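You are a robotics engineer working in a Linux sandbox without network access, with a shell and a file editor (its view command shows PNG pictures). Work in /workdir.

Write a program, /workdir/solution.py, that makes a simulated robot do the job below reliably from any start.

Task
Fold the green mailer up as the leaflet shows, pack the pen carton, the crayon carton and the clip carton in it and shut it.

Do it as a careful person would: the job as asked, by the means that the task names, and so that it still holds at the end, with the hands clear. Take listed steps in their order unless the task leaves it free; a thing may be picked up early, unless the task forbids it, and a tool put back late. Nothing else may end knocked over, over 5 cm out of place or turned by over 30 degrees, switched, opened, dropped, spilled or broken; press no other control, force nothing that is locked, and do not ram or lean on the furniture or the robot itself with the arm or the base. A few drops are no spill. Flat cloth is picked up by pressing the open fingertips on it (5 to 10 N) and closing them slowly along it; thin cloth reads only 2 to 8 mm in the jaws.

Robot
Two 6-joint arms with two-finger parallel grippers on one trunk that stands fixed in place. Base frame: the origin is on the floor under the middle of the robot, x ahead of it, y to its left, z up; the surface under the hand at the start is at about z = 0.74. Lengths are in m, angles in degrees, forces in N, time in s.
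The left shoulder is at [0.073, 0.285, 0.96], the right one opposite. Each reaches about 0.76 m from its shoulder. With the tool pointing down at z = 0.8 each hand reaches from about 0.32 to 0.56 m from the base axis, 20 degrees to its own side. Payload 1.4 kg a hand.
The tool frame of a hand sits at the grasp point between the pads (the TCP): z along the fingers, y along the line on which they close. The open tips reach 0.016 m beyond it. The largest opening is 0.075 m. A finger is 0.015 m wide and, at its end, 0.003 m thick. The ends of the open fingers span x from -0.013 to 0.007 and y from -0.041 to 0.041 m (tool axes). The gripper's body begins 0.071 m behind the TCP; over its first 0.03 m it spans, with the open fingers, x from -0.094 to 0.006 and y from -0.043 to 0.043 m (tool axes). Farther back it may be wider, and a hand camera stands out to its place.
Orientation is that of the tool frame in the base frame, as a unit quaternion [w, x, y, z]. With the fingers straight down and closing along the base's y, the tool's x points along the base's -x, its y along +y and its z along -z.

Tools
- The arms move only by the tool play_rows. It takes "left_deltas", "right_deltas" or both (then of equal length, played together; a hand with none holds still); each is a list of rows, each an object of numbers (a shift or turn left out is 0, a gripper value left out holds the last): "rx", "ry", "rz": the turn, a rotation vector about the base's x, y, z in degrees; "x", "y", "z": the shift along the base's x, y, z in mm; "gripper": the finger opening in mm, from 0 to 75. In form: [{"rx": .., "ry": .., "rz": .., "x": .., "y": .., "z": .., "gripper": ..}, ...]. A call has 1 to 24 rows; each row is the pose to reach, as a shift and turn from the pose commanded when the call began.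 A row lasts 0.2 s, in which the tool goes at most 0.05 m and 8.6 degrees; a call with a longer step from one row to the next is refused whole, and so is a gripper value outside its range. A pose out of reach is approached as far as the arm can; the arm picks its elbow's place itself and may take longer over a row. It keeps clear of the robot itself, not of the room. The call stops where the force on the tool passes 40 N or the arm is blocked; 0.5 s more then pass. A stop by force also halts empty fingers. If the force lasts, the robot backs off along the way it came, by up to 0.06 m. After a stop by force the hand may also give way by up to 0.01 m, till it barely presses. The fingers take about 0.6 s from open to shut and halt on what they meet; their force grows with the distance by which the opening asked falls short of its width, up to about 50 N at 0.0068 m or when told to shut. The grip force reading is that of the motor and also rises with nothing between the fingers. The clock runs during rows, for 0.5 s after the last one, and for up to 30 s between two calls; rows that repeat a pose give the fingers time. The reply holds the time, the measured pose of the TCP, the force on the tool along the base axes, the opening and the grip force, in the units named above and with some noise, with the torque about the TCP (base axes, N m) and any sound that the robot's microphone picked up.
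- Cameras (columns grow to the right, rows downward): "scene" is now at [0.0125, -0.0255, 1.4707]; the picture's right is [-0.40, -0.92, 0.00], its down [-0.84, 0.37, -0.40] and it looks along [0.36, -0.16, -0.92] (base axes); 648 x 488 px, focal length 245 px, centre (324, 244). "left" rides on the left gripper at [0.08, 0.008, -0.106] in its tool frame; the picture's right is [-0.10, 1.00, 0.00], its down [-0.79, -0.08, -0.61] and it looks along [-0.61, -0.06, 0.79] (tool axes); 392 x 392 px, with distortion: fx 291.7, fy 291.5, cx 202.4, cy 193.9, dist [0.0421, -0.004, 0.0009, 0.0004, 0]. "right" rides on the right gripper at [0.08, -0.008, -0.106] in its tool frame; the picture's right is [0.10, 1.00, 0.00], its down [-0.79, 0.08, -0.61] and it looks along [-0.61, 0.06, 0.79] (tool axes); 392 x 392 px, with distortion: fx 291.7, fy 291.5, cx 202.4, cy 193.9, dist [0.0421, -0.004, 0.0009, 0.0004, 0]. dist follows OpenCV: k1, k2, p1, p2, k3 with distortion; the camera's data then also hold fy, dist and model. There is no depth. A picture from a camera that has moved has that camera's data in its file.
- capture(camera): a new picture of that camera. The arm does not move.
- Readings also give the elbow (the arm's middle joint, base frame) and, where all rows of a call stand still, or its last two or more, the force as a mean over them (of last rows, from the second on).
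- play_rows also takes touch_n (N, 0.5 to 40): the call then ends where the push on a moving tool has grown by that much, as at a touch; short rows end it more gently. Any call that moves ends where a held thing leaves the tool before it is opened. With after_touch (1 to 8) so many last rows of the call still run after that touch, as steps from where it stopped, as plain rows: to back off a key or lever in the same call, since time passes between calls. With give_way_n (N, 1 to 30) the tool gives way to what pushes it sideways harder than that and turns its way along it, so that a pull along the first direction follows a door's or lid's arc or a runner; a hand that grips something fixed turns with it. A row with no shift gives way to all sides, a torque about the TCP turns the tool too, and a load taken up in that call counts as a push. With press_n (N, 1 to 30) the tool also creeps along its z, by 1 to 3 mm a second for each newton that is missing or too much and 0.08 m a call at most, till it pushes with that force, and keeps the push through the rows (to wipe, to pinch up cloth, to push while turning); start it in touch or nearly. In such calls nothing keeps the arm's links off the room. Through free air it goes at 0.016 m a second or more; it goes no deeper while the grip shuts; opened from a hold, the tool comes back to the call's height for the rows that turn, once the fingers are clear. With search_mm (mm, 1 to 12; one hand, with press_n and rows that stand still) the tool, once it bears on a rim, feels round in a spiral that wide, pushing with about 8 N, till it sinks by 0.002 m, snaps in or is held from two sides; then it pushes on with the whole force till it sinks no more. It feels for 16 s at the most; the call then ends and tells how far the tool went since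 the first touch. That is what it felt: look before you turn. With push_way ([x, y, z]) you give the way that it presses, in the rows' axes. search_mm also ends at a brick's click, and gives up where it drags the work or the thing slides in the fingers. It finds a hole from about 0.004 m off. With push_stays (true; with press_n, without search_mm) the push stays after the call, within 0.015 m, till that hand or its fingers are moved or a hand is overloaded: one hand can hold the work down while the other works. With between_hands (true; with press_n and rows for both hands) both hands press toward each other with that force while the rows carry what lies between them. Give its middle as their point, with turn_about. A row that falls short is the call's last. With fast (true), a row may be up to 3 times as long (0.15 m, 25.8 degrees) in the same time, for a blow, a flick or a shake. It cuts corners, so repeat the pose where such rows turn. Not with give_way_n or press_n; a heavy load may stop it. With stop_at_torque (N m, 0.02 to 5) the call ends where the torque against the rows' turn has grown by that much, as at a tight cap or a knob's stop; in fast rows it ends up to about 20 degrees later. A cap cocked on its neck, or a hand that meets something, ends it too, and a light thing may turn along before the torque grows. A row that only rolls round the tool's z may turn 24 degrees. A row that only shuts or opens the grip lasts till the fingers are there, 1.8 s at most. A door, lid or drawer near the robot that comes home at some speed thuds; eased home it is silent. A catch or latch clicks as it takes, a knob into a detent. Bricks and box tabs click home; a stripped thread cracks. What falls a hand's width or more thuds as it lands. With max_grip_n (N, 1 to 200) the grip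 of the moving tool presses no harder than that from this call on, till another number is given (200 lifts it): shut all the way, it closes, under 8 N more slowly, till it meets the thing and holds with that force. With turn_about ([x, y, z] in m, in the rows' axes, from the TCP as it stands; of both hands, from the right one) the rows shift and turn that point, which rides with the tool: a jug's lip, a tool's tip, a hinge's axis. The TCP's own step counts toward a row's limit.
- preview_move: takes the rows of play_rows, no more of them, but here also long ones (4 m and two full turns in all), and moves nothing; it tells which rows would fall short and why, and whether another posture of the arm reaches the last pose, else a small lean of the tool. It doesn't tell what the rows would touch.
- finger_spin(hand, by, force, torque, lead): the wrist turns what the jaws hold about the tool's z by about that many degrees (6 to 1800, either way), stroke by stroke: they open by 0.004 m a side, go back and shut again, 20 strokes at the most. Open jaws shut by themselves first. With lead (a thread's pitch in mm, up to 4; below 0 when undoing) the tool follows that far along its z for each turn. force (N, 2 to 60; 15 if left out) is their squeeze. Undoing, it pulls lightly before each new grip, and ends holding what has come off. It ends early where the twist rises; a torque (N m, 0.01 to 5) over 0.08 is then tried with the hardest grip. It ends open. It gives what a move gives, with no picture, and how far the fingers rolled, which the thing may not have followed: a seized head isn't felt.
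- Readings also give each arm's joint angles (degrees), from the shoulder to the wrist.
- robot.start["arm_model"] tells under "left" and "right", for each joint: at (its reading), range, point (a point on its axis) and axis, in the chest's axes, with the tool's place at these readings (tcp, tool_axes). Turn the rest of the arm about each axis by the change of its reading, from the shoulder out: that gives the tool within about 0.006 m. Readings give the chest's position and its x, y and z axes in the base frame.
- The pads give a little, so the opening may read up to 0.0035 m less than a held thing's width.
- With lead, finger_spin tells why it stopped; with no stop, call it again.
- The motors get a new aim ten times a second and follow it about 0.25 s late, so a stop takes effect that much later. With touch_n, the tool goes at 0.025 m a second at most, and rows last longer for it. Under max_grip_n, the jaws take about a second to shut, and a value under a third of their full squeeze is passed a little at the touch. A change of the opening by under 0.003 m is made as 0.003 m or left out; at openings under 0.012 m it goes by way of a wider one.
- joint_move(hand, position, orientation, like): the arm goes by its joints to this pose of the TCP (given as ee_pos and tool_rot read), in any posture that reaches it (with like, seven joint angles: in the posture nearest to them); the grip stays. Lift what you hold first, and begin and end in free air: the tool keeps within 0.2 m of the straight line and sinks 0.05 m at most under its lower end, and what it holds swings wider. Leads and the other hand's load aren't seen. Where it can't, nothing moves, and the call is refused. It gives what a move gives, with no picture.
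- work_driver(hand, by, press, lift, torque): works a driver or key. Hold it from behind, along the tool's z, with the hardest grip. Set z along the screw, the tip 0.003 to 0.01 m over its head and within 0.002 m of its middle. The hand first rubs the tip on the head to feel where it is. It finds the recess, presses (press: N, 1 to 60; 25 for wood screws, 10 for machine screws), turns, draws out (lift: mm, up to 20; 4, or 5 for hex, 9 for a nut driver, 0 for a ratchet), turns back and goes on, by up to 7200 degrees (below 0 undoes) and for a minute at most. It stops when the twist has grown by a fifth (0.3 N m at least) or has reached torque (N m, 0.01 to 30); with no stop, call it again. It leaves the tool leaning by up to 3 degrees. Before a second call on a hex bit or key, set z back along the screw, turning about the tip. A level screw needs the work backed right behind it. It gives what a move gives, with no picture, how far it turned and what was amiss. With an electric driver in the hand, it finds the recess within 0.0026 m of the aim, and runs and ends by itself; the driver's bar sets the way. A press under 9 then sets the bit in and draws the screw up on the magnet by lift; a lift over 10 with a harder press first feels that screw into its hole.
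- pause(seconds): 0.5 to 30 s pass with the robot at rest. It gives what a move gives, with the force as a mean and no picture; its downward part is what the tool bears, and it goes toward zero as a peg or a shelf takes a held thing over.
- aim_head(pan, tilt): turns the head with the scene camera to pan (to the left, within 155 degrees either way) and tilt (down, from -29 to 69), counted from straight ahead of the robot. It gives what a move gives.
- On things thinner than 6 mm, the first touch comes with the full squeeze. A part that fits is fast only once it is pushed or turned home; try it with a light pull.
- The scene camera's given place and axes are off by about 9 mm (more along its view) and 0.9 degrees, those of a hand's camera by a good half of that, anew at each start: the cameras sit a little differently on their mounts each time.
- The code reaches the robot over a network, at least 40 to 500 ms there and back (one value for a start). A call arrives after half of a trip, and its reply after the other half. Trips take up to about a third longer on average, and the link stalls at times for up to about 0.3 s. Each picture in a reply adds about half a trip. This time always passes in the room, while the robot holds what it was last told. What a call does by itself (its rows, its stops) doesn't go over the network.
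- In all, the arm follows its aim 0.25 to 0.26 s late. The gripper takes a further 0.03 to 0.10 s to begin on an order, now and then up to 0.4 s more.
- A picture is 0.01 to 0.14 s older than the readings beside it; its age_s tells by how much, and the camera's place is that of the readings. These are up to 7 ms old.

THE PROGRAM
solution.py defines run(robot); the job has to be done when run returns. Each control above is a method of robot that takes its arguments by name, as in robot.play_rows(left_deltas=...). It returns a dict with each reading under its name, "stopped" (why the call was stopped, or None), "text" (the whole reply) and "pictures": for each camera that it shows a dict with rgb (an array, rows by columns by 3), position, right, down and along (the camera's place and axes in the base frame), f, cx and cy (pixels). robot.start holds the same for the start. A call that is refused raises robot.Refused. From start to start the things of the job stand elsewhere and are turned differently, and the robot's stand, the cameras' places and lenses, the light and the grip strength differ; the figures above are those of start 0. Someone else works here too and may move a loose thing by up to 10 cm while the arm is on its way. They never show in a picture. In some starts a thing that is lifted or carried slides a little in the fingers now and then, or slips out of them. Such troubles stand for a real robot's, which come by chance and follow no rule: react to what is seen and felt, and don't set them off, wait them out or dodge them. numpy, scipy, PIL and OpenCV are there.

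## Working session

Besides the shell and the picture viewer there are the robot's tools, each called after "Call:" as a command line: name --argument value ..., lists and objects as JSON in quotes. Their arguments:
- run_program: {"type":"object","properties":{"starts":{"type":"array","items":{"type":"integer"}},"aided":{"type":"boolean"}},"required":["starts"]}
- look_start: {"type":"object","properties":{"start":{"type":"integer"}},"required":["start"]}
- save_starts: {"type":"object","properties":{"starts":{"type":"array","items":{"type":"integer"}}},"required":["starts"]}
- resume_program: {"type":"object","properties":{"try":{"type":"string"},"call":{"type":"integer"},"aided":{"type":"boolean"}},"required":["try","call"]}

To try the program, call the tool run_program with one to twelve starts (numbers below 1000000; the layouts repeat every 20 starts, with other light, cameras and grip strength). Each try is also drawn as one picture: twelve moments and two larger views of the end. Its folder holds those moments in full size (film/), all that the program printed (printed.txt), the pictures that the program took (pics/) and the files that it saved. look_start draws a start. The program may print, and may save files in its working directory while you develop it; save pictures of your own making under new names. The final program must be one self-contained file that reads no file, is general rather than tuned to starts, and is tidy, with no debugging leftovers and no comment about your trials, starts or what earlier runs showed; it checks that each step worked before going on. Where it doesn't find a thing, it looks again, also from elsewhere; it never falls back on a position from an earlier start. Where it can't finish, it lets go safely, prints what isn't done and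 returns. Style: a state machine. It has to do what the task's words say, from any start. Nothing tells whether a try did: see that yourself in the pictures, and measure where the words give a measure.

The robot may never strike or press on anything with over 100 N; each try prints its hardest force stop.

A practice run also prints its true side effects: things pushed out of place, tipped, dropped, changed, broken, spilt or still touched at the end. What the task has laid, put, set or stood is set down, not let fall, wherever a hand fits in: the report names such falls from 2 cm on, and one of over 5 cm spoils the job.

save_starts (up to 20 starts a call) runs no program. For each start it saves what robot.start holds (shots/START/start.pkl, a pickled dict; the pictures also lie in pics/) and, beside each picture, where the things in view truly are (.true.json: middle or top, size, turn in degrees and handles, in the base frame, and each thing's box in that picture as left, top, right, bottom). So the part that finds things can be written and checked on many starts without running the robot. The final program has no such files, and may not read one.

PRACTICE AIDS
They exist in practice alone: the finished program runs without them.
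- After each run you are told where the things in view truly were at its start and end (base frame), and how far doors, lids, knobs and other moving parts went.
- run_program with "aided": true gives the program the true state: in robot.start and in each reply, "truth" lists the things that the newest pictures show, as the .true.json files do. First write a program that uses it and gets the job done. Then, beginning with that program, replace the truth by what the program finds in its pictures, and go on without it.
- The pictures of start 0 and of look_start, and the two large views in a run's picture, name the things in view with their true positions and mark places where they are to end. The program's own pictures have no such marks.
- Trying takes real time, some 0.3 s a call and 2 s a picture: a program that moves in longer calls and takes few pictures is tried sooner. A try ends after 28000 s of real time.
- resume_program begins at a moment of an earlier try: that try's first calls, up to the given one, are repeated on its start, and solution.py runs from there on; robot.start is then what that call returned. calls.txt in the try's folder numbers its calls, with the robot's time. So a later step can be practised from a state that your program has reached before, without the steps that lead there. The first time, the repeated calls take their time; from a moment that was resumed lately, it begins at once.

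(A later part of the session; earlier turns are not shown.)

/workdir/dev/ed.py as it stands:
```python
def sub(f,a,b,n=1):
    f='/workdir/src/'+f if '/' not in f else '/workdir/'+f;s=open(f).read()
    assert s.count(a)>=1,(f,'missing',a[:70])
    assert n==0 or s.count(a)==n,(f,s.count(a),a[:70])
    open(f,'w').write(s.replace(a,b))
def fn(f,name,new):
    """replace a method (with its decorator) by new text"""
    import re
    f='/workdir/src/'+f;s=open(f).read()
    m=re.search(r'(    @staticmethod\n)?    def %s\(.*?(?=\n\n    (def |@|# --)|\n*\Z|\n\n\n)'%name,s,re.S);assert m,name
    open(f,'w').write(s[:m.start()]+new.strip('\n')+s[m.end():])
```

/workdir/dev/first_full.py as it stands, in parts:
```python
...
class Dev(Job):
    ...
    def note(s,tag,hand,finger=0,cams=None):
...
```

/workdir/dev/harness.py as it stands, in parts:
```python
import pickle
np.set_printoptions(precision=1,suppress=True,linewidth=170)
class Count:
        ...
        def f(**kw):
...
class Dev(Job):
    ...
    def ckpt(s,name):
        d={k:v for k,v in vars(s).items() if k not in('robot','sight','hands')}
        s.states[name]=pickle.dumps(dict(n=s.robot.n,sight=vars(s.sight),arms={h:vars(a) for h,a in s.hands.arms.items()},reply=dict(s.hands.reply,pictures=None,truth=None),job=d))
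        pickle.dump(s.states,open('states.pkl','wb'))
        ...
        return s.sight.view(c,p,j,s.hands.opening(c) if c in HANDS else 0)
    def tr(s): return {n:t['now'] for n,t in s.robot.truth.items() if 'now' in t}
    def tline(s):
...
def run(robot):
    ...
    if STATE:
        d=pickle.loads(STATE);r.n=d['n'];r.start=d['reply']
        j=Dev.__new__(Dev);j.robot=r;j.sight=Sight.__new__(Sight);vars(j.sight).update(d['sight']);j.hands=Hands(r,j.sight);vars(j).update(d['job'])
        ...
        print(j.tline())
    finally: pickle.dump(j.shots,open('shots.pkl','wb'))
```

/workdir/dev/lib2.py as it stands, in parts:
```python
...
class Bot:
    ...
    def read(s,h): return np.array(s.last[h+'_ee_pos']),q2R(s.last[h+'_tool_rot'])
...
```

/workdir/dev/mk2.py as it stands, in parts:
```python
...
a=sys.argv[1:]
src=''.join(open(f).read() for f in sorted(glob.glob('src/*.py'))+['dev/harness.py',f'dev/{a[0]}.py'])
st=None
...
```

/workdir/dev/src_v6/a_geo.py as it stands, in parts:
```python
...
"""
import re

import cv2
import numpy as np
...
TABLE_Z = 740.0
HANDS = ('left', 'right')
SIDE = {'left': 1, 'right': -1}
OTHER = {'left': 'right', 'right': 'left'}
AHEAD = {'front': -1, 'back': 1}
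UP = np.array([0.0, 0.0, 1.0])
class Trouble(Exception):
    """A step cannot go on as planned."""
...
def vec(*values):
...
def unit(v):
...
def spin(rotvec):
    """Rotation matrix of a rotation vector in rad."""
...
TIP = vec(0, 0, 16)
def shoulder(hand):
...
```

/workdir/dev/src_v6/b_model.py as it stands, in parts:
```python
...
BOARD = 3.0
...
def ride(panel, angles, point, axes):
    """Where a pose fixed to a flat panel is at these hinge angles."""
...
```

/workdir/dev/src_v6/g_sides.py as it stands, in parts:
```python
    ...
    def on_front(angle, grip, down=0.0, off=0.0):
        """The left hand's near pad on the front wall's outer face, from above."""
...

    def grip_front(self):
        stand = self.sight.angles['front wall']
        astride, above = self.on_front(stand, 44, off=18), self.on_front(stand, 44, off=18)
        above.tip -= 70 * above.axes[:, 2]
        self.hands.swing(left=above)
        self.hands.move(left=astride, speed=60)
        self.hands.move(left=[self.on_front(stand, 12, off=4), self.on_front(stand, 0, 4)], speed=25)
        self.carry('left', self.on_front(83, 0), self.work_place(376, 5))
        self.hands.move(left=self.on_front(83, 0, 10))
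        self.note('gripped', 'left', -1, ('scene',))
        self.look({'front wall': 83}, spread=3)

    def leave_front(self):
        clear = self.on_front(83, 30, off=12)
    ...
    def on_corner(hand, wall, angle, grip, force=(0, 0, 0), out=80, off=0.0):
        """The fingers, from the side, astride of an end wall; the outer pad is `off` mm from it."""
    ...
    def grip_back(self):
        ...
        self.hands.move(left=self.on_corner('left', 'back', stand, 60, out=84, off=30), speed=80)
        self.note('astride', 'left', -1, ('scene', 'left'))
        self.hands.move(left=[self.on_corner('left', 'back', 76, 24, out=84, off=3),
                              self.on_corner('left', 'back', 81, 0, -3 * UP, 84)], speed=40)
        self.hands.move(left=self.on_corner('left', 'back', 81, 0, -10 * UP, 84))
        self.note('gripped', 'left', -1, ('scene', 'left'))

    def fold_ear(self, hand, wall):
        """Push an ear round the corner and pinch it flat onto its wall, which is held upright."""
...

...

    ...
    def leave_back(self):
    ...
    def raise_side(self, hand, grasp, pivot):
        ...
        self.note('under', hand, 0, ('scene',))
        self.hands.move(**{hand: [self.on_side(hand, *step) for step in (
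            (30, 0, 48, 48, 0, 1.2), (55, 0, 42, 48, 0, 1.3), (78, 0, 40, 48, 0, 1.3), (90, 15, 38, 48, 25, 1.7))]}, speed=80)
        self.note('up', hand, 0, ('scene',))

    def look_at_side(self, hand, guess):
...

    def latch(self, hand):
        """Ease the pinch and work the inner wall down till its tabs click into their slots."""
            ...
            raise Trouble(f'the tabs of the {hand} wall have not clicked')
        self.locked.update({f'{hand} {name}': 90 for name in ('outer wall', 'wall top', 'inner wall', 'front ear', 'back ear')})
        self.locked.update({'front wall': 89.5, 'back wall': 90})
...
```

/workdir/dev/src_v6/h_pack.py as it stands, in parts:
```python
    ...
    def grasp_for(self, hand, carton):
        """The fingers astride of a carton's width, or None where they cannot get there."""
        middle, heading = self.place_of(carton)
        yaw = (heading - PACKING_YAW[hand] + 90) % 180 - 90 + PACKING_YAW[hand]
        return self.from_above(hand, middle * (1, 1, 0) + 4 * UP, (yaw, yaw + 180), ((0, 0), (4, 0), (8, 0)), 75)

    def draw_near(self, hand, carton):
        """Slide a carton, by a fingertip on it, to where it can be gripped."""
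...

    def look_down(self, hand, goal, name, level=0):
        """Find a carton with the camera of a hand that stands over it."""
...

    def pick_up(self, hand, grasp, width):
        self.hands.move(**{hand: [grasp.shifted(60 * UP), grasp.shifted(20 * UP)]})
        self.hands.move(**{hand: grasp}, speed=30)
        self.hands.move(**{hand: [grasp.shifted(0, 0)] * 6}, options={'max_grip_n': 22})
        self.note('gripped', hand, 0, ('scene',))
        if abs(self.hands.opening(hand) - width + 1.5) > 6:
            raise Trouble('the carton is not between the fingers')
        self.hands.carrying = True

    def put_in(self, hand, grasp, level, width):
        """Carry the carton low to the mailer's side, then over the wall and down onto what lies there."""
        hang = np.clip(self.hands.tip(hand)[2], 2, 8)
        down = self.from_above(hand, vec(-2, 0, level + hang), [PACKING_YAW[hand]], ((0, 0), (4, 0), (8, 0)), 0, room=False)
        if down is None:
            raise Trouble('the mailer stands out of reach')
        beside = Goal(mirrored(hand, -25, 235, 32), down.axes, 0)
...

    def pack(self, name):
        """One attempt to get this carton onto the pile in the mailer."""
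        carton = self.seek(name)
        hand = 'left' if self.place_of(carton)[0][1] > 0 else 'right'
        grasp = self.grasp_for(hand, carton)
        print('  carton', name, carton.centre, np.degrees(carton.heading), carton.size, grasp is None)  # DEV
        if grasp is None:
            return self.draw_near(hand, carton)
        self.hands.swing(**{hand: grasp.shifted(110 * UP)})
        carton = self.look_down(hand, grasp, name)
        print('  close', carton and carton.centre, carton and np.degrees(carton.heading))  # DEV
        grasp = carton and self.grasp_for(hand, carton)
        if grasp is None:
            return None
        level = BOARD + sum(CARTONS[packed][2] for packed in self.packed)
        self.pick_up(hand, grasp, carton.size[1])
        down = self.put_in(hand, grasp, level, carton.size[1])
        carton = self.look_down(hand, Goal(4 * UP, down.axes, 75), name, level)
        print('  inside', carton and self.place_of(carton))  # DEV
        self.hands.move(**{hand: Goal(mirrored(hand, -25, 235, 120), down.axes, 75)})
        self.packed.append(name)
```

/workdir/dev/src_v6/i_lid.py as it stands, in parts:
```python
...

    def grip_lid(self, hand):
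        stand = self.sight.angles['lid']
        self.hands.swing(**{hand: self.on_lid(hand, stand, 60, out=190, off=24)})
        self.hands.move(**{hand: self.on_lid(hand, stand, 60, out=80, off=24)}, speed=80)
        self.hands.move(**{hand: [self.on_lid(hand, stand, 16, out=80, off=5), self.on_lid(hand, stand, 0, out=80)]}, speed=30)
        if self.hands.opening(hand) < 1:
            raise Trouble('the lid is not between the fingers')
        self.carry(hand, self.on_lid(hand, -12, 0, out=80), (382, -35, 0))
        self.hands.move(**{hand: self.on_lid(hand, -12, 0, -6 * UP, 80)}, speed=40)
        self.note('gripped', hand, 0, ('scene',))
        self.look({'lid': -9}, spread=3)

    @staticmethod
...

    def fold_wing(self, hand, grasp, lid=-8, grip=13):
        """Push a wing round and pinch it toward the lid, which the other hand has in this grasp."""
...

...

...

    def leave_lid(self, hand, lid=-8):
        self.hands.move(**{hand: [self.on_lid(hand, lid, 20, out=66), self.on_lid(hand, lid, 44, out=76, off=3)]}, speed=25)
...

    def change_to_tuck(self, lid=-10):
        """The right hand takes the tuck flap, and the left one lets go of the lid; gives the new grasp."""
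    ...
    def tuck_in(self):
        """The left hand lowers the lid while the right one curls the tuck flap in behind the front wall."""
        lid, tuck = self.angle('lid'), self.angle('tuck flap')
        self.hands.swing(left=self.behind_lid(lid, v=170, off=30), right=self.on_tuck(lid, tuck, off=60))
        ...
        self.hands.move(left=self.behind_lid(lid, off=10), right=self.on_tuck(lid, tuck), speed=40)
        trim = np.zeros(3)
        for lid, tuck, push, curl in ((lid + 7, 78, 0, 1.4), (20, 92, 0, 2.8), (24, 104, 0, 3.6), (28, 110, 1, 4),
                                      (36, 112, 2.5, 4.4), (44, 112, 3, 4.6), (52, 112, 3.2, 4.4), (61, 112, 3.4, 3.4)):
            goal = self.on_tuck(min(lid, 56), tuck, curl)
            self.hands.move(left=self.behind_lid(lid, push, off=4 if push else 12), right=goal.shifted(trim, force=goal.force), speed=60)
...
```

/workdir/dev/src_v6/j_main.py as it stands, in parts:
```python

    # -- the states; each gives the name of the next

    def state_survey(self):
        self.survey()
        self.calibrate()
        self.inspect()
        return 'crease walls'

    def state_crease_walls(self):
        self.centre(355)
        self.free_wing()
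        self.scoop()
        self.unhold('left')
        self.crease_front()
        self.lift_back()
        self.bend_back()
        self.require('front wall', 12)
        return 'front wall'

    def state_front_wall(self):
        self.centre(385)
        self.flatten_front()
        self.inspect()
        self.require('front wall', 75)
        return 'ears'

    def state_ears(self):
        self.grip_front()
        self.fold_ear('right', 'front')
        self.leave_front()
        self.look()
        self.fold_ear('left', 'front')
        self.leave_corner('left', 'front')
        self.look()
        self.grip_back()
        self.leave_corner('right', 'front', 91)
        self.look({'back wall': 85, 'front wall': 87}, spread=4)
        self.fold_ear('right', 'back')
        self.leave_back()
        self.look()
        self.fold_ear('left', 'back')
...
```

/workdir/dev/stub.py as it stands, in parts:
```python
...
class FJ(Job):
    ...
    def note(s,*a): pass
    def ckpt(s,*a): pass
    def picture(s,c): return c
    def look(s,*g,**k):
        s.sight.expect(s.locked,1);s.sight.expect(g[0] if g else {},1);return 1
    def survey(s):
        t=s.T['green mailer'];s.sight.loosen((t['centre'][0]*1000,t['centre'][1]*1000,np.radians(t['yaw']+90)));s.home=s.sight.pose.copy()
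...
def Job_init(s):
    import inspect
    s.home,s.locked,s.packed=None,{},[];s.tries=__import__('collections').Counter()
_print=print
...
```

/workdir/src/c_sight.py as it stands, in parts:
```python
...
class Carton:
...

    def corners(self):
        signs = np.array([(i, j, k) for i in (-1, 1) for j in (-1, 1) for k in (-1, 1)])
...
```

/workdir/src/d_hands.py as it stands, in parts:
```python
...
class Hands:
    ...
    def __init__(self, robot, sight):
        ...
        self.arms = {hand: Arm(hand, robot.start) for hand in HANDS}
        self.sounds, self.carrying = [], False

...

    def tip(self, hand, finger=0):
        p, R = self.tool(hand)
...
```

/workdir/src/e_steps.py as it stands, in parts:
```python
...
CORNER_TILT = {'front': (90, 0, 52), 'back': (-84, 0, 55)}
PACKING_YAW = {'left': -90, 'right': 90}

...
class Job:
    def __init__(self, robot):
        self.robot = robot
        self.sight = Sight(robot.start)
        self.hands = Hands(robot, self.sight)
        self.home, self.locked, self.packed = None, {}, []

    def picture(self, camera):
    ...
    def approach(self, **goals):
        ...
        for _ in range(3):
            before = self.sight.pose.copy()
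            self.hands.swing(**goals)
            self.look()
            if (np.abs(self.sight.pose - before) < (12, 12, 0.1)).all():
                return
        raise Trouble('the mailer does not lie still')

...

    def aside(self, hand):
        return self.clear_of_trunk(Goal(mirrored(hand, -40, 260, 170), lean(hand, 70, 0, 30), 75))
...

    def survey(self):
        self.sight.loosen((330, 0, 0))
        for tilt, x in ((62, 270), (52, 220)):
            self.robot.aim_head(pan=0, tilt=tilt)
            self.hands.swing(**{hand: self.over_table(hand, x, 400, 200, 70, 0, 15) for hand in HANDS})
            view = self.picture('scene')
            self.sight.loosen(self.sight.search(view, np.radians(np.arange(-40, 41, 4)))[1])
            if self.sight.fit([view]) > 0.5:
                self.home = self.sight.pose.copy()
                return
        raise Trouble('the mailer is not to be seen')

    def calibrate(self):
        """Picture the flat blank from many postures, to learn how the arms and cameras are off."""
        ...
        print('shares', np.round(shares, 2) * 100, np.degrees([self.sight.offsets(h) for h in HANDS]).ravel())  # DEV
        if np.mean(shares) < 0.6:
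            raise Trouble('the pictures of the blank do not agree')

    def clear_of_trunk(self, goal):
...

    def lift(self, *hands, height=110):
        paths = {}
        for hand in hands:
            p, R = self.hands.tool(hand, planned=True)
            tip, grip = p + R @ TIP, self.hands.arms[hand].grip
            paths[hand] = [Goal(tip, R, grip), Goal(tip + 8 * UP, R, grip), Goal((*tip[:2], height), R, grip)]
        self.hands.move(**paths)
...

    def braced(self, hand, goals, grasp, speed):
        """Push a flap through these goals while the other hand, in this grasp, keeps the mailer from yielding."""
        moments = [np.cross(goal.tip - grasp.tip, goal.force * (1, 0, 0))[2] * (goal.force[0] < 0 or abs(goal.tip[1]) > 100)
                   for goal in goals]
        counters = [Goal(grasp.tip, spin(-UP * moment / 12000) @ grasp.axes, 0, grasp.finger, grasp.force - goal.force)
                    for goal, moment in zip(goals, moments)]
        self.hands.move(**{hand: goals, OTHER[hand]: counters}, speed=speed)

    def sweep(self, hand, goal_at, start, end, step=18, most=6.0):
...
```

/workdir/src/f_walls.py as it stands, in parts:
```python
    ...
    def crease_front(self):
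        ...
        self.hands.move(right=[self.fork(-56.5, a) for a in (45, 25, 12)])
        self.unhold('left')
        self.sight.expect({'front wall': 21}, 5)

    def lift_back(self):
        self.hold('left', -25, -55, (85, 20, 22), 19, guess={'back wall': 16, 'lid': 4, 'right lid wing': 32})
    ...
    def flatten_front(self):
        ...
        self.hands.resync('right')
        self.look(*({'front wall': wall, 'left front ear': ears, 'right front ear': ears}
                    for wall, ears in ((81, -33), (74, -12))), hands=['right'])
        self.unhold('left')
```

```bash
cd /workdir; cat > /tmp/e.py <<'E'
exec(open('/workdir/dev/ed.py').read())
fn('e_steps.py','braced','''
    def braced(self, hand, goals, grasp, speed):
        """Push a flap through these goals while the other hand, in this grasp, keeps the mailer from yielding."""
        moments = [np.cross(goal.tip - grasp.tip, goal.force)[2] for goal in goals]
        counters = [Goal(grasp.tip, spin(-UP * moment / 12000) @ grasp.axes, 0, 0, grasp.force - goal.force)
                    for goal, moment in zip(goals, moments)]
        self.hands.move(**{hand: goals, OTHER[hand]: counters}, speed=speed)
''')
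sub('d_hands.py','''    def tip(self, hand, finger=0):''','''    def planned(self, hand):
        """The goal that this hand is keeping."""
        (p, R), arm = self.tool(hand, planned=True), self.arms[hand]
        return Goal(p + R @ TIP, R, arm.grip, 0, arm.force)

    def tip(self, hand, finger=0):''')
fn('e_steps.py','lift','''
    def lift(self, *hands, height=110):
        starts = {hand: self.hands.planned(hand) for hand in hands}
        self.hands.move(**{hand: [start.shifted(rise * UP) for rise in (0, 8, height - start.tip[2])]
                           for hand, start in starts.items()})
''')
fn('e_steps.py','unhold','''
    def unhold(self, hand):
        self.hands.ease(hand)
        self.lift(hand, height=120)
        self.hands.resync(hand)

    def withdraw(self, hand):
        """Let go with this hand, wherever it is: open it, draw it back along its fingers and out to its side."""
        if self.hands.arms[hand].pressing is not None:
            self.hands.ease(hand)
        tip, axes, opening = self.hands.tip(hand), self.hands.tool(hand)[1], self.hands.opening(hand)
        grip = opening + 22 if opening < 14 else opening + 12
        here, back = Goal(tip, axes, grip), Goal(tip - 120 * axes[:, 2], axes, grip)
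        out = Goal(mirrored(hand, np.clip(back.tip[0], -40, 120), 250, max(back.tip[2], 150)), axes, grip)
        if tip[2] < 140 or abs(tip[1]) < 200:
            self.attempt(self.hands.move, speed=25, options={'max_grip_n': 200},
                         **{hand: [here.shifted(0, opening), here.shifted(-4 * axes[:, 2]), here.shifted(-12 * axes[:, 2])]})
            if not self.attempt(self.hands.move, speed=60, **{hand: back}):
                self.attempt(self.lift, hand, height=max(tip[2] + 60, 130))
            self.attempt(self.hands.move, **{hand: out})
        self.attempt(self.hands.resync, hand)

    def attempt(self, step, *args, **how):
        """Whether this step went through."""
        try:
            step(*args, **how)
        except (Trouble, self.robot.Refused):
            return False
        return True

    def let_go(self):
        """Set down what is carried and free both hands, the one that holds the mailer down last."""
        for hand in sorted(HANDS, key=lambda h: self.hands.arms[h].pressing is not None):
            if self.hands.carrying == hand:
                self.attempt(self.set_down, hand)
            self.withdraw(hand)
''')
sub('d_hands.py','self.sounds, self.carrying = [], False','self.sounds, self.carrying = [], None')
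sub('e_steps.py','''        self.sight = Sight(robot.start)
        self.hands = Hands(robot, self.sight)
        self.home, self.locked, self.packed = None, {}, []
''','''        self.sight = Sight(robot.start)
        self.hands = Hands(robot, self.sight)
        self.home, self.locked, self.packed, self.unsure = None, {}, [], ()
''')
fn('e_steps.py','survey','''
    def survey(self):
        self.sight = self.hands.sight = Sight(self.robot.start)
        self.sight.loosen((330, 0, 0))
        for tilt, x in ((62, 270), (52, 220)):
            self.robot.aim_head(pan=0, tilt=tilt)
            self.hands.swing(**{hand: self.over_table(hand, x, 400, 200, 70, 0, 15) for hand in HANDS})
            view = self.picture('scene')
            self.sight.loosen(self.sight.search(view, np.radians(np.arange(-40, 41, 4)))[1])
            if self.sight.fit([view]) > 0.5:
                return
        raise Trouble('the mailer is not to be seen')
''')
sub('e_steps.py','''        if np.mean(shares) < 0.6:
            raise Trouble('the pictures of the blank do not agree')
''','''        before = self.sight.pose.copy()
        self.inspect()
        if np.mean(shares) < 0.6 or np.linalg.norm((self.sight.pose - before)[:2]) > 8:
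            raise Trouble('the pictures of the blank do not agree')
        self.home = self.sight.pose.copy()
''')
# ears
fn('g_sides.py','grip_front','''
    def grip_front(self):
        stand = self.angle('front wall')
        astride = self.on_front(stand, 44, off=18)
        self.approach(left=astride.shifted(-70 * astride.axes[:, 2]))
        self.hands.move(left=astride, speed=60)
        self.hands.move(left=[self.on_front(stand, 12, off=4), self.on_front(stand, 0, 4)], speed=25)
        self.carry('left', self.on_front(83, 0), self.work_place(376, 5))
        self.hands.move(left=self.on_front(83, 0, 10))
        self.note('gripped', 'left', -1, ('scene',))
        self.require_card('left', 'front wall')
        self.look({'front wall': 83}, spread=3)
''')
sub('e_steps.py','''    def aside(self, hand):''','''    def require_card(self, hand, panel):
        if not 1 < self.hands.opening(hand) < 13:
            raise Trouble(f'the {panel} is not between the fingers')

    def aside(self, hand):''')
sub('g_sides.py','''        self.note('gripped', 'left', -1, ('scene', 'left'))
''','''        self.note('gripped', 'left', -1, ('scene',))
        self.require_card('left', 'back wall')
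''')
sub('g_sides.py',"        self.note('astride', 'left', -1, ('scene', 'left'))\n","")
fn('g_sides.py','fold_ear','''
    def pinch_ear(self, hand, wall):
        """Push an ear round the corner and pinch it flat onto its wall."""
        ahead, ear, grasp = AHEAD[wall], f'{hand} {wall} ear', self.hands.planned(OTHER[hand])
        start, stand = self.angle(ear), min(self.angle(f'{wall} wall'), 84)

        def push(angle, force=0.0, off=0.0, radius=None):
            radius = blend(angle, (0, 36), (50, 41), (110, 41), (145, 37))[0] if radius is None else radius
            p, R = ride(ear, {f'{wall} wall': stand, ear: angle}, mirrored(hand, ahead * 105, 100 + radius, -3 - off), np.eye(3))
            axes = self.on_corner(hand, wall, 90, 0).axes
            return Goal(p, axes, blend(angle, (20, 0), (75, 64), (110, 64), (145, 56))[0], SIDE[hand], force * R[:, 2])
        behind = push(start, off=25)
        if start < 15:
            behind = push(start)
            behind.tip[0] = ahead * (max(ahead * push(start, radius=r).tip[0] for r in (0, 51)) + 27)
        self.hands.swing(**{hand: [behind.shifted(mirrored(hand, 0, 35, z)) for z in (80, 30)]})
        self.hands.move(**{hand: behind}, speed=80)
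        self.braced(hand, [push(a, 1.5 + max(a, 0) / 90) for a in np.linspace(start, max(start, 90), 7)[1:]], grasp, 80)
        self.note('in', hand, SIDE[hand], ('scene',))
        self.braced(hand, [push(a, 2.7) for a in (112, 130, 145)], grasp, 60)
        self.note('round', hand, SIDE[hand], ('scene',))
        self.hands.move(**{hand: [self.on_corner(hand, wall, 83, 24, mirrored(hand, 0, -2, 0), 76),
                                  self.on_corner(hand, wall, 83, 4)], OTHER[hand]: [grasp] * 2}, speed=30)
        self.hands.move(**{hand: [self.on_corner(hand, wall, 83, 0, -8 * UP)] * 2})
        self.note('pinched', hand, 0, ('scene',))

    def fold_ear(self, hand, wall):
        """Fold an ear and keep it pinched, while the other hand holds the mailer."""
        ear = f'{hand} {wall} ear'
        for _ in range(3):
            self.pinch_ear(hand, wall)
            if 3.3 < self.hands.opening(hand) < 9:
                self.look({ear: 172, f'{wall} wall': 84}, spread=3)
                return
            self.leave_corner(hand, wall)
            self.look(*({ear: angle} for angle in (0, 35, 70, 100)), hands=[hand])
        raise Trouble(f'the {ear} will not come between the fingers')
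''')
sub('g_sides.py','''    def latch(self, hand):''','''    def grip_rim(self, hand):
        self.approach(**{hand: self.on_rim(hand, -50, 110, 32, 36)})
        self.hands.move(**{hand: self.on_rim(hand, 0, 24, 32, 36)}, speed=60)
        self.hands.move(**{hand: [self.on_rim(hand, 0, 24, 32, grip) for grip in (24, 12, 0, 0, 0)]})
        self.require_card(hand, f'{hand} wall')

    def latch(self, hand):''')
sub('g_sides.py','''        self.hands.move(**{hand: [self.on_side(hand, *step) for step in (
            (30, 0, 48, 48, 0, 1.2), (55, 0, 42, 48, 0, 1.3), (78, 0, 40, 48, 0, 1.3), (90, 15, 38, 48, 25, 1.7))]}, speed=80)
        self.note('up', hand, 0, ('scene',))
''','''        self.hands.move(**{hand: [self.on_side(hand, *step) for step in (
            (30, 0, 48, 48, 0, 1.2), (55, 0, 42, 48, 0, 1.3), (78, 0, 40, 48, 0, 1.3), (90, 15, 38, 48, 25, 1.7))]}, speed=80)
        self.note('up', hand, 0, ('scene',))
''')
# lid
fn('i_lid.py','grip_lid','''
    def grip_lid(self, hand):
        stand = self.angle('lid')
        self.approach(**{hand: self.on_lid(hand, stand, 60, out=190, off=24)})
        self.hands.move(**{hand: self.on_lid(hand, stand, 60, out=80, off=24)}, speed=80)
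        self.hands.move(**{hand: [self.on_lid(hand, stand, 16, out=80, off=5), self.on_lid(hand, stand, 0, out=80)]}, speed=30)
        self.carry(hand, self.on_lid(hand, -12, 0, out=80), (382, -35, 0))
        self.hands.move(**{hand: self.on_lid(hand, -12, 0, -6 * UP, 80)}, speed=40)
        self.note('gripped', hand, 0, ('scene',))
        self.require_card(hand, 'lid')
        self.look({'lid': -9}, spread=3)
''')
fn('i_lid.py','fold_wing','''
    def pinch_wing(self, hand, lid=-8, grip=13):
        """Push a wing round and pinch it toward the lid."""
        wing, grasp = f'{hand} lid wing', self.hands.planned(OTHER[hand])
        start, axes = self.angle(wing), self.on_lid(hand, lid, 0).axes

        def push(angle, force=0.0, off=0.0):
            radius = blend(angle, (100, 50), (145, 40))[0]
            p, R = ride(wing, {'back wall': 90, 'lid': lid, wing: angle}, mirrored(hand, 194, 92 + radius, -3 - off), np.eye(3))
            return Goal(p, axes, blend(angle, (20, 0), (75, 72), (110, 72), (145, 56))[0], SIDE[hand], force * R[:, 2])
        behind = push(start, off=28)
        self.hands.swing(**{hand: behind.shifted(mirrored(hand, 0, 60, 30))})
        self.hands.move(**{hand: behind}, speed=80)
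        self.hands.move(**{hand: push(start)}, speed=60)
        self.braced(hand, [push(a, 2.5) for a in np.linspace(start, max(start, 90), 7)[1:]], grasp, 70)
        self.note('in', hand, SIDE[hand], ('scene',))
        self.braced(hand, [push(a, 2.5) for a in (110, 130, 145)], grasp, 70)
        self.note('round', hand, SIDE[hand], ('scene',))
        self.hands.move(**{hand: [self.on_lid(hand, lid, 28, mirrored(hand, 0, -1, 0), 60),
                                  self.on_lid(hand, lid, grip, out=60)], OTHER[hand]: [grasp] * 2}, speed=30)
        self.hands.move(**{hand: [self.on_lid(hand, lid, grip, out=60)] * 2})
        self.note('pinched', hand, 0, ('scene',))
        self.hands.move(**{hand: [self.on_lid(hand, lid, 20, out=66), self.on_lid(hand, lid, 44, out=76, off=3),
                                  self.on_lid(hand, lid, 50, out=105, off=8)]}, speed=25)
        self.hands.move(**{hand: self.on_lid(hand, lid, 50, out=170, off=8)})

    def fold_wing(self, hand):
        """Crease a wing till it stands square to the lid, which the other hand holds."""
        wing = f'{hand} lid wing'
        for grip in (13, 10, 8):
            if self.angle(wing) < 83:
                self.pinch_wing(hand, grip=grip)
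                self.look(*({wing: angle} for angle in (92, 55, 15)), hands=[hand])
        self.require(wing, 83)
''')
fn('i_lid.py','leave_lid','''
    def grip_tuck(self):
        lid, tuck = min(self.angle('lid') + 2, 30), self.angle('tuck flap')
        self.hands.swing(right=self.round_tuck(lid, tuck, 44, 130, 20))
        self.hands.move(right=self.round_tuck(lid, tuck, 44, off=20), speed=80)
        self.hands.move(right=[self.round_tuck(lid, tuck, 14, off=5), self.round_tuck(lid, tuck, 0)], speed=30)
        self.hands.move(right=self.round_tuck(-10, tuck, 0).shifted(0, force=-4 * UP), speed=40)
        self.note('regrip', 'right', 1, ('scene',))
        self.require_card('right', 'tuck flap')
''')
fn('i_lid.py','change_to_tuck','''
    def leave_lid(self):
        self.hands.move(left=[self.on_lid('left', -12, 0, out=80), self.on_lid('left', -12, 36, out=80, off=15),
                              self.on_lid('left', -12, 36, out=185, off=15)], speed=80)
        self.look()
''')
sub('i_lid.py',"min(self.angle('lid') + 2, 30)","self.angle('lid')")
sub('i_lid.py','''        trim = np.zeros(3)
        for lid, tuck, push, curl in ((lid + 7, 78, 0, 1.4), (20, 92, 0, 2.8), (24, 104, 0, 3.6), (28, 110, 1, 4),
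                                      (36, 112, 2.5, 4.4), (44, 112, 3, 4.6), (52, 112, 3.2, 4.4), (61, 112, 3.4, 3.4)):
''','''        trim, least = np.zeros(3), min(lid + 7, 48)
        for lid, tuck, push, curl in ((0, 78, 0, 1.4), (20, 92, 0, 2.8), (24, 104, 0, 3.6), (28, 110, 1, 4),
                                      (36, 112, 2.5, 4.4), (44, 112, 3, 4.6), (52, 112, 3.2, 4.4), (61, 112, 3.4, 3.4)):
            lid = max(lid, least)
''')
E
python3 /tmp/e.py && echo ok
```

```text
ok
```

```bash
cd /workdir; cat > /tmp/e.py <<'E'
exec(open('/workdir/dev/ed.py').read())
fn('h_pack.py','seek','''
    def pile(self):
        """Height of what lies in the mailer."""
        return BOARD + sum(CARTONS[name][2] for name in self.packed)

    def seek(self, name):
        """Find a carton on the table with the scene camera, or else with the hands' cameras; or None."""
        self.hands.swing(**{hand: self.stood_back(hand) for hand in HANDS})
        self.look()
        carton = find_carton(self.picture('scene'), name)
        for x, out, *tilt in ((330, 330, 0, 10, 0), (440, 330, 0, 15, 20), (380, 430, 0, 15, -15), (280, 280, 0, 0, 30)):
            if carton is None:
                self.hands.swing(**{hand: self.over_table(hand, x, out, 210, *tilt) for hand in HANDS})
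                carton = find_carton(self.picture('left'), name) or find_carton(self.picture('right'), name)
        return carton
''')
fn('h_pack.py','draw_near','''
    def slide(self, hand, down, shift):
        """Slide a carton by a fingertip on it."""
        self.hands.move(**{hand: down.shifted(10 * UP)})
        self.hands.move(**{hand: [down, down.shifted(0, force=-3 * UP)]}, speed=25)
        self.hands.move(**{hand: down.shifted(shift, force=1.5 * unit(shift) - 3 * UP)}, speed=60)
        self.note('drawn', hand, 0, ('scene',))
        self.lift(hand)

    def draw_near(self, hand, carton):
        """Slide a carton to where it can be gripped, or topple it if it stands on edge."""
        middle, heading = self.place_of(carton)
        foot = self.hands.local(shoulder(hand)) * (1, 1, 0) + middle[2] * UP
        end = mirrored(hand, middle[0], max(SIDE[hand] * middle[1], 285), middle[2])
        end = foot + unit(end - foot) * np.clip(np.linalg.norm(end - foot), 260, 470)
        along, across = spin(UP * np.radians(heading)).T[:2]
        if carton.on_edge():
            end = middle + across * 50 * np.sign(across @ (mirrored(hand, 0, 320, 0) - middle))
        lead = carton.size[0] / 2 - 25 if abs(along @ unit(end - middle)) > 0.8 else 0
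        spot = middle + along * lead * np.sign(along @ (end - middle)) + carton.size[2] / 2 * UP
        down = self.from_above(hand, spot, (0, PACKING_YAW[hand], -PACKING_YAW[hand]),
                               [(tilt, inward) for inward in (0, 15, 30) for tilt in (0, 10, 20, 30, 40, 50)], 0)
        if down is None:
            raise Trouble('a carton lies out of reach')
        self.hands.swing(**{hand: down.shifted(100 * UP)})
        self.slide(hand, down, end - middle)
''')
fn('h_pack.py','look_down','''
    def look_down(self, hand, goal):
        """A picture of what a hand would grip at this goal, from over it."""
        self.hands.move(**{hand: goal.shifted(110 * UP + 20 * goal.axes[:, 0], 75)})
        return self.picture(hand)

    def require_carton(self, hand, width):
        if abs(self.hands.opening(hand) - width + 1.5) > 6:
            raise Trouble('the carton is not between the fingers')
''')
fn('h_pack.py','pick_up','''
    def pick_up(self, hand, grasp, width):
        self.hands.move(**{hand: [grasp.shifted(60 * UP), grasp.shifted(20 * UP)]})
        self.hands.move(**{hand: grasp}, speed=30)
        self.hands.move(**{hand: [grasp.shifted(0, 0)] * 6}, options={'max_grip_n': 22})
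        self.note('gripped', hand, 0, ('scene',))
        self.require_carton(hand, width)
        self.hands.carrying = hand

    def into_mailer(self, hand, u, v, z):
        goal = self.from_above(hand, vec(u, v, z), [PACKING_YAW[hand]], ((0, 0), (4, 0), (8, 0), (14, 0)), 0, room=False)
        if goal is None:
            raise Trouble('the mailer stands out of reach')
        return goal
''')
fn('h_pack.py','put_in','''
    def put_in(self, hand, grasp, width):
        """Carry the carton low to the mailer's side, then over the wall and down onto what lies there."""
        down = self.into_mailer(hand, 2, 0, self.pile() + np.clip(self.hands.tip(hand)[2], 2, 8))
        beside = Goal(mirrored(hand, -25, 235, 32), down.axes, 0)
        self.hands.move(**{hand: [grasp.shifted(6 * UP, 0), grasp.shifted(28 * UP, 0)]}, speed=60)
        outward = mirrored(hand, 0, max(300 - abs(grasp.tip[1]), 0), 28)
        self.hands.swing(**{hand: [grasp.shifted(outward, 0), beside.shifted(mirrored(hand, 0, 60, 0)), beside]})
        self.require_carton(hand, width)
        self.note('beside', hand, 0, (hand,))
        self.hands.move(**{hand: [beside.shifted(72 * UP), Goal((2, 0, 104), down.axes, 0), down.shifted(14 * UP)]}, speed=90)
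        self.require_carton(hand, width)
        self.hands.carrying = None
        self.hands.move(**{hand: down.shifted(0, force=-2 * UP)}, speed=25)
        self.note('down', hand, 0, ('scene',))
        self.hands.move(**{hand: [down.shifted(0, width + 16)] * 4}, options={'max_grip_n': 200})
        self.hands.move(**{hand: [down.shifted(height * UP, width + 16) for height in (25, 90)]}, speed=70)

    def set_down(self, hand):
        """Lower what may still be in the fingers onto what lies under it."""
        self.hands.carrying, tip = None, self.hands.tip(hand)
        if self.hands.opening(hand) > 10:
            level = self.pile() if (np.abs(tip[:2]) < (45, 60)).all() else 75 if (np.abs(tip[:2]) < (80, 140)).all() else 0
            self.hands.move(**{hand: Goal((*tip[:2], level + 6), self.hands.tool(hand)[1], 0)}, speed=25)

    def settle(self, hand, name):
        """See if the carton lies in the mailer, and slide it clear of where the lid's flaps go."""
        top = self.pile() + CARTONS[name][2]
        for nudges_left in (2, 1, 0):
            view = self.look_down(hand, self.into_mailer(hand, 0, 0, 4))
            spots = self.hands.local(view.meet(np.argwhere(carton_colour(view, name))[:, ::-1], TABLE_Z + top))[:, :2]
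            spots = spots[(np.abs(spots) < (70, 120)).all(1)]
            if len(spots) < 400:
                break
            ends = np.percentile(spots, (0.5, 99.5), axis=0)
            print('  inside', name, len(spots), ends.ravel())  # DEV
            if (np.abs(ends - (4, 0)) < (48, 86)).all() or not nudges_left:
                self.packed.append(name)
                break
            middle = ends.mean(0)
            down = self.into_mailer(hand, *np.clip(middle, (-24, -20), (24, 20)), top)
            self.hands.move(**{hand: down.shifted((110 - top) * UP)})
            self.slide(hand, down, vec(2 - middle[0], -middle[1], 0))
        self.hands.move(**{hand: Goal(mirrored(hand, -25, 235, 120), self.hands.planned(hand).axes, 75)})
''')
fn('h_pack.py','pack','''
    def pack(self, name):
        """One attempt to get this carton onto the pile in the mailer."""
        carton = self.seek(name)
        if carton is None or (np.abs(self.place_of(carton)[0][:2]) < (85, 110)).all():
            self.hands.swing(left=self.stood_back('left'), right=self.into_mailer('right', -25, -235, 120))
            self.settle('right', name)
            if name not in self.packed:
                raise Trouble(f'the {name} carton is not to be seen')
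            return
        hand = 'left' if self.place_of(carton)[0][1] > 0 else 'right'
        grasp = self.grasp_for(hand, carton)
        print('  carton', name, carton.centre, np.degrees(carton.heading), carton.size, grasp is None)  # DEV
        if grasp is None:
            self.draw_near(hand, carton)
            return
        self.hands.swing(**{hand: grasp.shifted(110 * UP)})
        carton = find_carton(self.look_down(hand, grasp), name)
        print('  close', carton and carton.centre, carton and np.degrees(carton.heading))  # DEV
        grasp = carton and self.grasp_for(hand, carton)
        if grasp is not None:
            self.pick_up(hand, grasp, carton.size[1])
            self.put_in(hand, grasp, carton.size[1])
            self.settle(hand, name)
''')
sub('h_pack.py','''        middle, heading = self.place_of(carton)
        yaw = (heading''','''        if carton.on_edge():
            return None
        middle, heading = self.place_of(carton)
        yaw = (heading''')
sub('c_sight.py','''    def corners(self):''','''    def on_edge(self):
        return self.size[2] > self.size[1]

    def corners(self):''')
open('/workdir/src/j_main.py','w').write('''
    # -- the states; each gives the name of the next

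    def state_survey(self):
        self.survey()
        self.calibrate()
        return 'crease walls'

    def state_crease_walls(self):
        self.unsure = 'back wall', 'front wall', 'right lid wing'
        self.centre(355)
        if self.angle('back wall') < 30:
            self.free_wing()
            self.scoop()
            self.unhold('left')
            if self.angle('front wall') < 12:
                self.crease_front()
            self.lift_back()
        else:
            self.hold('left', -25, -55, (85, 20, 22), 19)
        self.bend_back()
        self.require('front wall', 12)
        return 'front wall'

    def state_front_wall(self):
        self.unsure = 'front wall', 'left front ear', 'right front ear'
        self.centre(385)
        self.flatten_front()
        self.require('front wall', 72)
        return 'ears'

    def state_ears(self):
        self.unsure = ['back wall', 'front wall'] + [f'{hand} {wall} ear' for wall in AHEAD for hand in HANDS]
        self.grip_front()
        self.fold_ear('right', 'front')
        self.leave_front()
        self.look()
        self.fold_ear('left', 'front')
        self.leave_corner('left', 'front')
        self.look()
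        pinched = self.angle('left back ear') > 25
        if pinched:
            self.fold_ear('left', 'back')
        else:
            self.grip_back()
        self.leave_corner('right', 'front', 91)
        self.look({'back wall': 85, 'front wall': 87}, spread=4)
        self.fold_ear('right', 'back')
        if not pinched:
            self.leave_back()
            self.look()
            self.fold_ear('left', 'back')
        self.leave_corner('right', 'back')
        self.look(hands=['right'])
        return 'right side'

    def state_right_side(self):
        self.unsure = ['back wall', 'front wall', 'left back ear'] + [f'right {panel}' for panel in SIDE_WALL]
        self.carry('left', self.on_corner('left', 'back', 76, 0), self.work_place(372))
        grasp = self.on_corner('left', 'back', 76, 0, -10 * UP)
        self.hands.move(left=grasp)
        self.look({'back wall': 82}, spread=4)
        self.raise_side('right', grasp, 252)
        self.hands.move(left=self.on_corner('left', 'back', 85, 0, -10 * UP))
        self.look_at_side('right', {'back wall': 89})
        self.fold_side('right')
        self.latch('right')
        self.look()
        self.leave_corner('left', 'back', 85)
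        self.look()
        return 'left side'

    def state_take_rim(self):
        self.grip_rim('right')
        return 'left side'

    def state_left_side(self):
        self.unsure = [f'left {panel}' for panel in SIDE_WALL]
        grasp = self.on_rim('right', 0, 24, 32, 0, 8)
        self.carry('right', self.on_rim('right', 0, 24, 32), self.work_place(385, -45))
        self.hands.move(right=grasp)
        self.look()
        self.raise_side('left', grasp, 105)
        self.look_at_side('left', {})
        self.fold_side('left')
        self.latch('left')
        self.unsure = ()
        self.look()
        self.sight.loosen((max(362, self.home[0] - 80), np.clip(self.home[1] - 25, -75, 35), 0))
        self.hands.move(**{hand: self.on_rim(hand, 0, 24, 32) for hand in HANDS}, speed=60, rate=15)
        self.look()
        self.hands.move(**{hand: [self.on_rim(hand, 0, 24, 32, 30), self.on_rim(hand, -50, 100, 32, 30)]
                           for hand in HANDS}, speed=60)
        self.inspect()
        return 'pack'

    def state_pack(self):
        for name in CARTONS:
            if name not in self.packed:
                self.pack(name)
                return 'pack'
        self.inspect()
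        return 'first flaps'

    def state_first_flaps(self):
        self.unsure = 'lid', 'tuck flap', 'right lid wing', 'left lid wing'
        self.grip_lid('left')
        if self.angle('tuck flap') < 35:
            self.bend_tuck()
        if self.angle('tuck flap') < 56:
            self.press_tuck()
        self.fold_wing('right')
        self.grip_tuck()
        self.leave_lid()
        return 'last flap'

    def state_take_tuck(self):
        self.grip_tuck()
        self.look({'lid': -8})
        return 'last flap'

    def state_last_flap(self):
        self.fold_wing('left')
        self.hands.swing(left=self.aside('left'))
        self.tip_lid()
        self.inspect({'lid': 6}, {'lid': -10})
        return 'shut'

    def state_shut(self):
        self.tuck_in()
        self.press_lid()
        self.inspect({'lid': 91}, {'lid': 70}, {'lid': 45, 'tuck flap': 66})
        self.require('lid', 87)
        return 'done'

    def state_recover(self):
        """Let go, see how the mailer stands, and go on with the first step that is not done."""
        self.let_go()
        if self.home is None:
            return 'survey'
        self.hands.swing(**{hand: self.aside(hand) for hand in HANDS})
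        self.look(hands=HANDS)
        self.inspect(self.sight.scan([self.picture(camera) for camera in ('scene', *HANDS)], self.unsure))
        if not self.locked:
            if self.angle('back wall') < 50 or self.angle('front wall') < 12:
                return 'crease walls'
            return 'front wall' if self.angle('front wall') < 72 else 'ears'
        if 'left outer wall' not in self.locked:
            return 'take rim'
        if len(self.packed) < len(CARTONS):
            return 'pack'
        if self.angle('lid') >= 87:
            return 'done'
        if self.angle('tuck flap') < 56 or self.angle('right lid wing') < 83:
            return 'first flaps'
        return 'take tuck' if self.angle('left lid wing') < 83 or self.angle('lid') < 0 else 'shut'

    def not_done(self):
        missing = [f'the {hand} side wall is not locked' for hand in HANDS if f'{hand} outer wall' not in self.locked]
        return missing + [f'the {name} carton is not packed' for name in CARTONS if name not in self.packed] + ['the lid is not shut']

    def run(self, state='survey'):
        visits = Counter()
        while state != 'done':
            print('##', state, self.robot.n)  # DEV
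            self.ckpt(state)
            visits[state] += 1
            if visits[state] > MOST_VISITS.get(state, 4):
                self.let_go()
                print('Not done: ' + '; '.join(self.not_done()) + '.')
                return
            try:
                state = getattr(self, 'state_' + state.replace(' ', '_'))()
            except (Trouble, self.robot.Refused) as trouble:
                print(f'Trouble in "{state}": {trouble}')
                self.note_trouble(trouble)  # DEV
                state = 'recover'
        print('The mailer is folded, packed and shut.')
''')
sub('a_geo.py','import re\n','import re\nfrom collections import Counter\n')
sub('e_steps.py',"PACKING_YAW = {","SIDE_WALL = 'outer wall', 'wall top', 'inner wall'\nMOST_VISITS = {'pack': 20, 'recover': 14}\nPACKING_YAW = {")
sub('g_sides.py',"for name in ('outer wall', 'wall top', 'inner wall', 'front ear', 'back ear')","for name in (*SIDE_WALL, 'front ear', 'back ear')")
sub('f_walls.py','''        self.look(*({'front wall': wall, 'left front ear': ears, 'right front ear': ears}
                    for wall, ears in ((81, -33), (74, -12))), hands=['right'])
        self.unhold('left')
''','''        self.unhold('left')
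        self.inspect(*({'front wall': wall, 'left front ear': ears, 'right front ear': ears}
                       for wall, ears in ((82, -33), (76, -8), (50, 0))))
''')
# harness
sub('dev/harness.py','import pickle\n','''import pickle,builtins
_log=open('log.txt','w')
def print(*a):
    s=' '.join(map(str,a));_log.write(s+'\\n');_log.flush()
    if s.startswith(('Trouble','Not done','The mailer is','END')): builtins.print(s[:170])
''')
sub('dev/harness.py',"    def tr(s):","""    def note_trouble(s,e):
        import traceback;print('   at',[f.name for f in traceback.extract_tb(e.__traceback__)][1:])
        for c in ('scene','left','right'): s.picture(c)
        print('   ',s.tline());s.troubles=getattr(s,'troubles',0)+1
        if s.troubles>s.patience: raise KeyboardInterrupt
    patience=4
    def tr(s):""")
sub('dev/harness.py',"    finally: pickle","""    except KeyboardInterrupt: print('END of patience')
    finally:
        print('END',r.n,j.tline())
        pickle""")
sub('dev/harness.py',"        s.states[name]=pickle","        name+='+'*sum(k.rstrip('+')==name for k in s.states)\n        s.states[name]=pickle")
sub('dev/harness.py',"r.n=d['n'];r.start=d['reply']","r.n=d['n'];r.start=dict(d['reply'],pictures=robot.start.get('pictures'))")
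sub('dev/stub.py',"s.home,s.locked,s.packed=None,{},[];","s.home,s.locked,s.packed,s.unsure=None,{},[],();s.Refused=KeyError;")
sub('dev/stub.py',"    def ckpt(s,*a): pass\n","""    def ckpt(s,*a): pass
    def note_trouble(s,e): raise e
    def settle(s,hand,name):
        s.look_down(hand,s.into_mailer(hand,0,0,4));s.packed.append(name);s.hands.move(**{hand: Goal(mirrored(hand, -25, 235, 120), s.hands.planned(hand).axes, 75)})
""")
E
python3 /tmp/e.py && time python3 dev/stub.py "[0,9,6,16]" | cut -c1-220
```

```text
== 0 rows 2107 drawn 1 []
   state_crease_walls>lift_back gap:5
   state_ears>grip_back l low:18
   state_ears>fold_ear>pinch_ear r tip+1>rlw:7
== 9 rows 2095 drawn 2 []
   state_crease_walls>lift_back gap:6
   state_front_wall>flatten_front gap:8
== 6 rows 2004 drawn 0 []
== 16 rows 1988 drawn 0 []
   state_crease_walls>lift_back gap:3
   state_ears>fold_ear>pinch_ear r tip+1>rlw:6
real	0m25.871s
user	0m25.523s
sys	0m0.352s
```

```bash
cd /workdir; sed -i 's/behind.shifted(mirrored(hand, 0, 35, z)) for z in (80, 30)/behind.shifted(mirrored(hand, 0, 45, z)) for z in (80, 30)/' src/g_sides.py; python3 dev/mk2.py full
```

```text
(no output)
```

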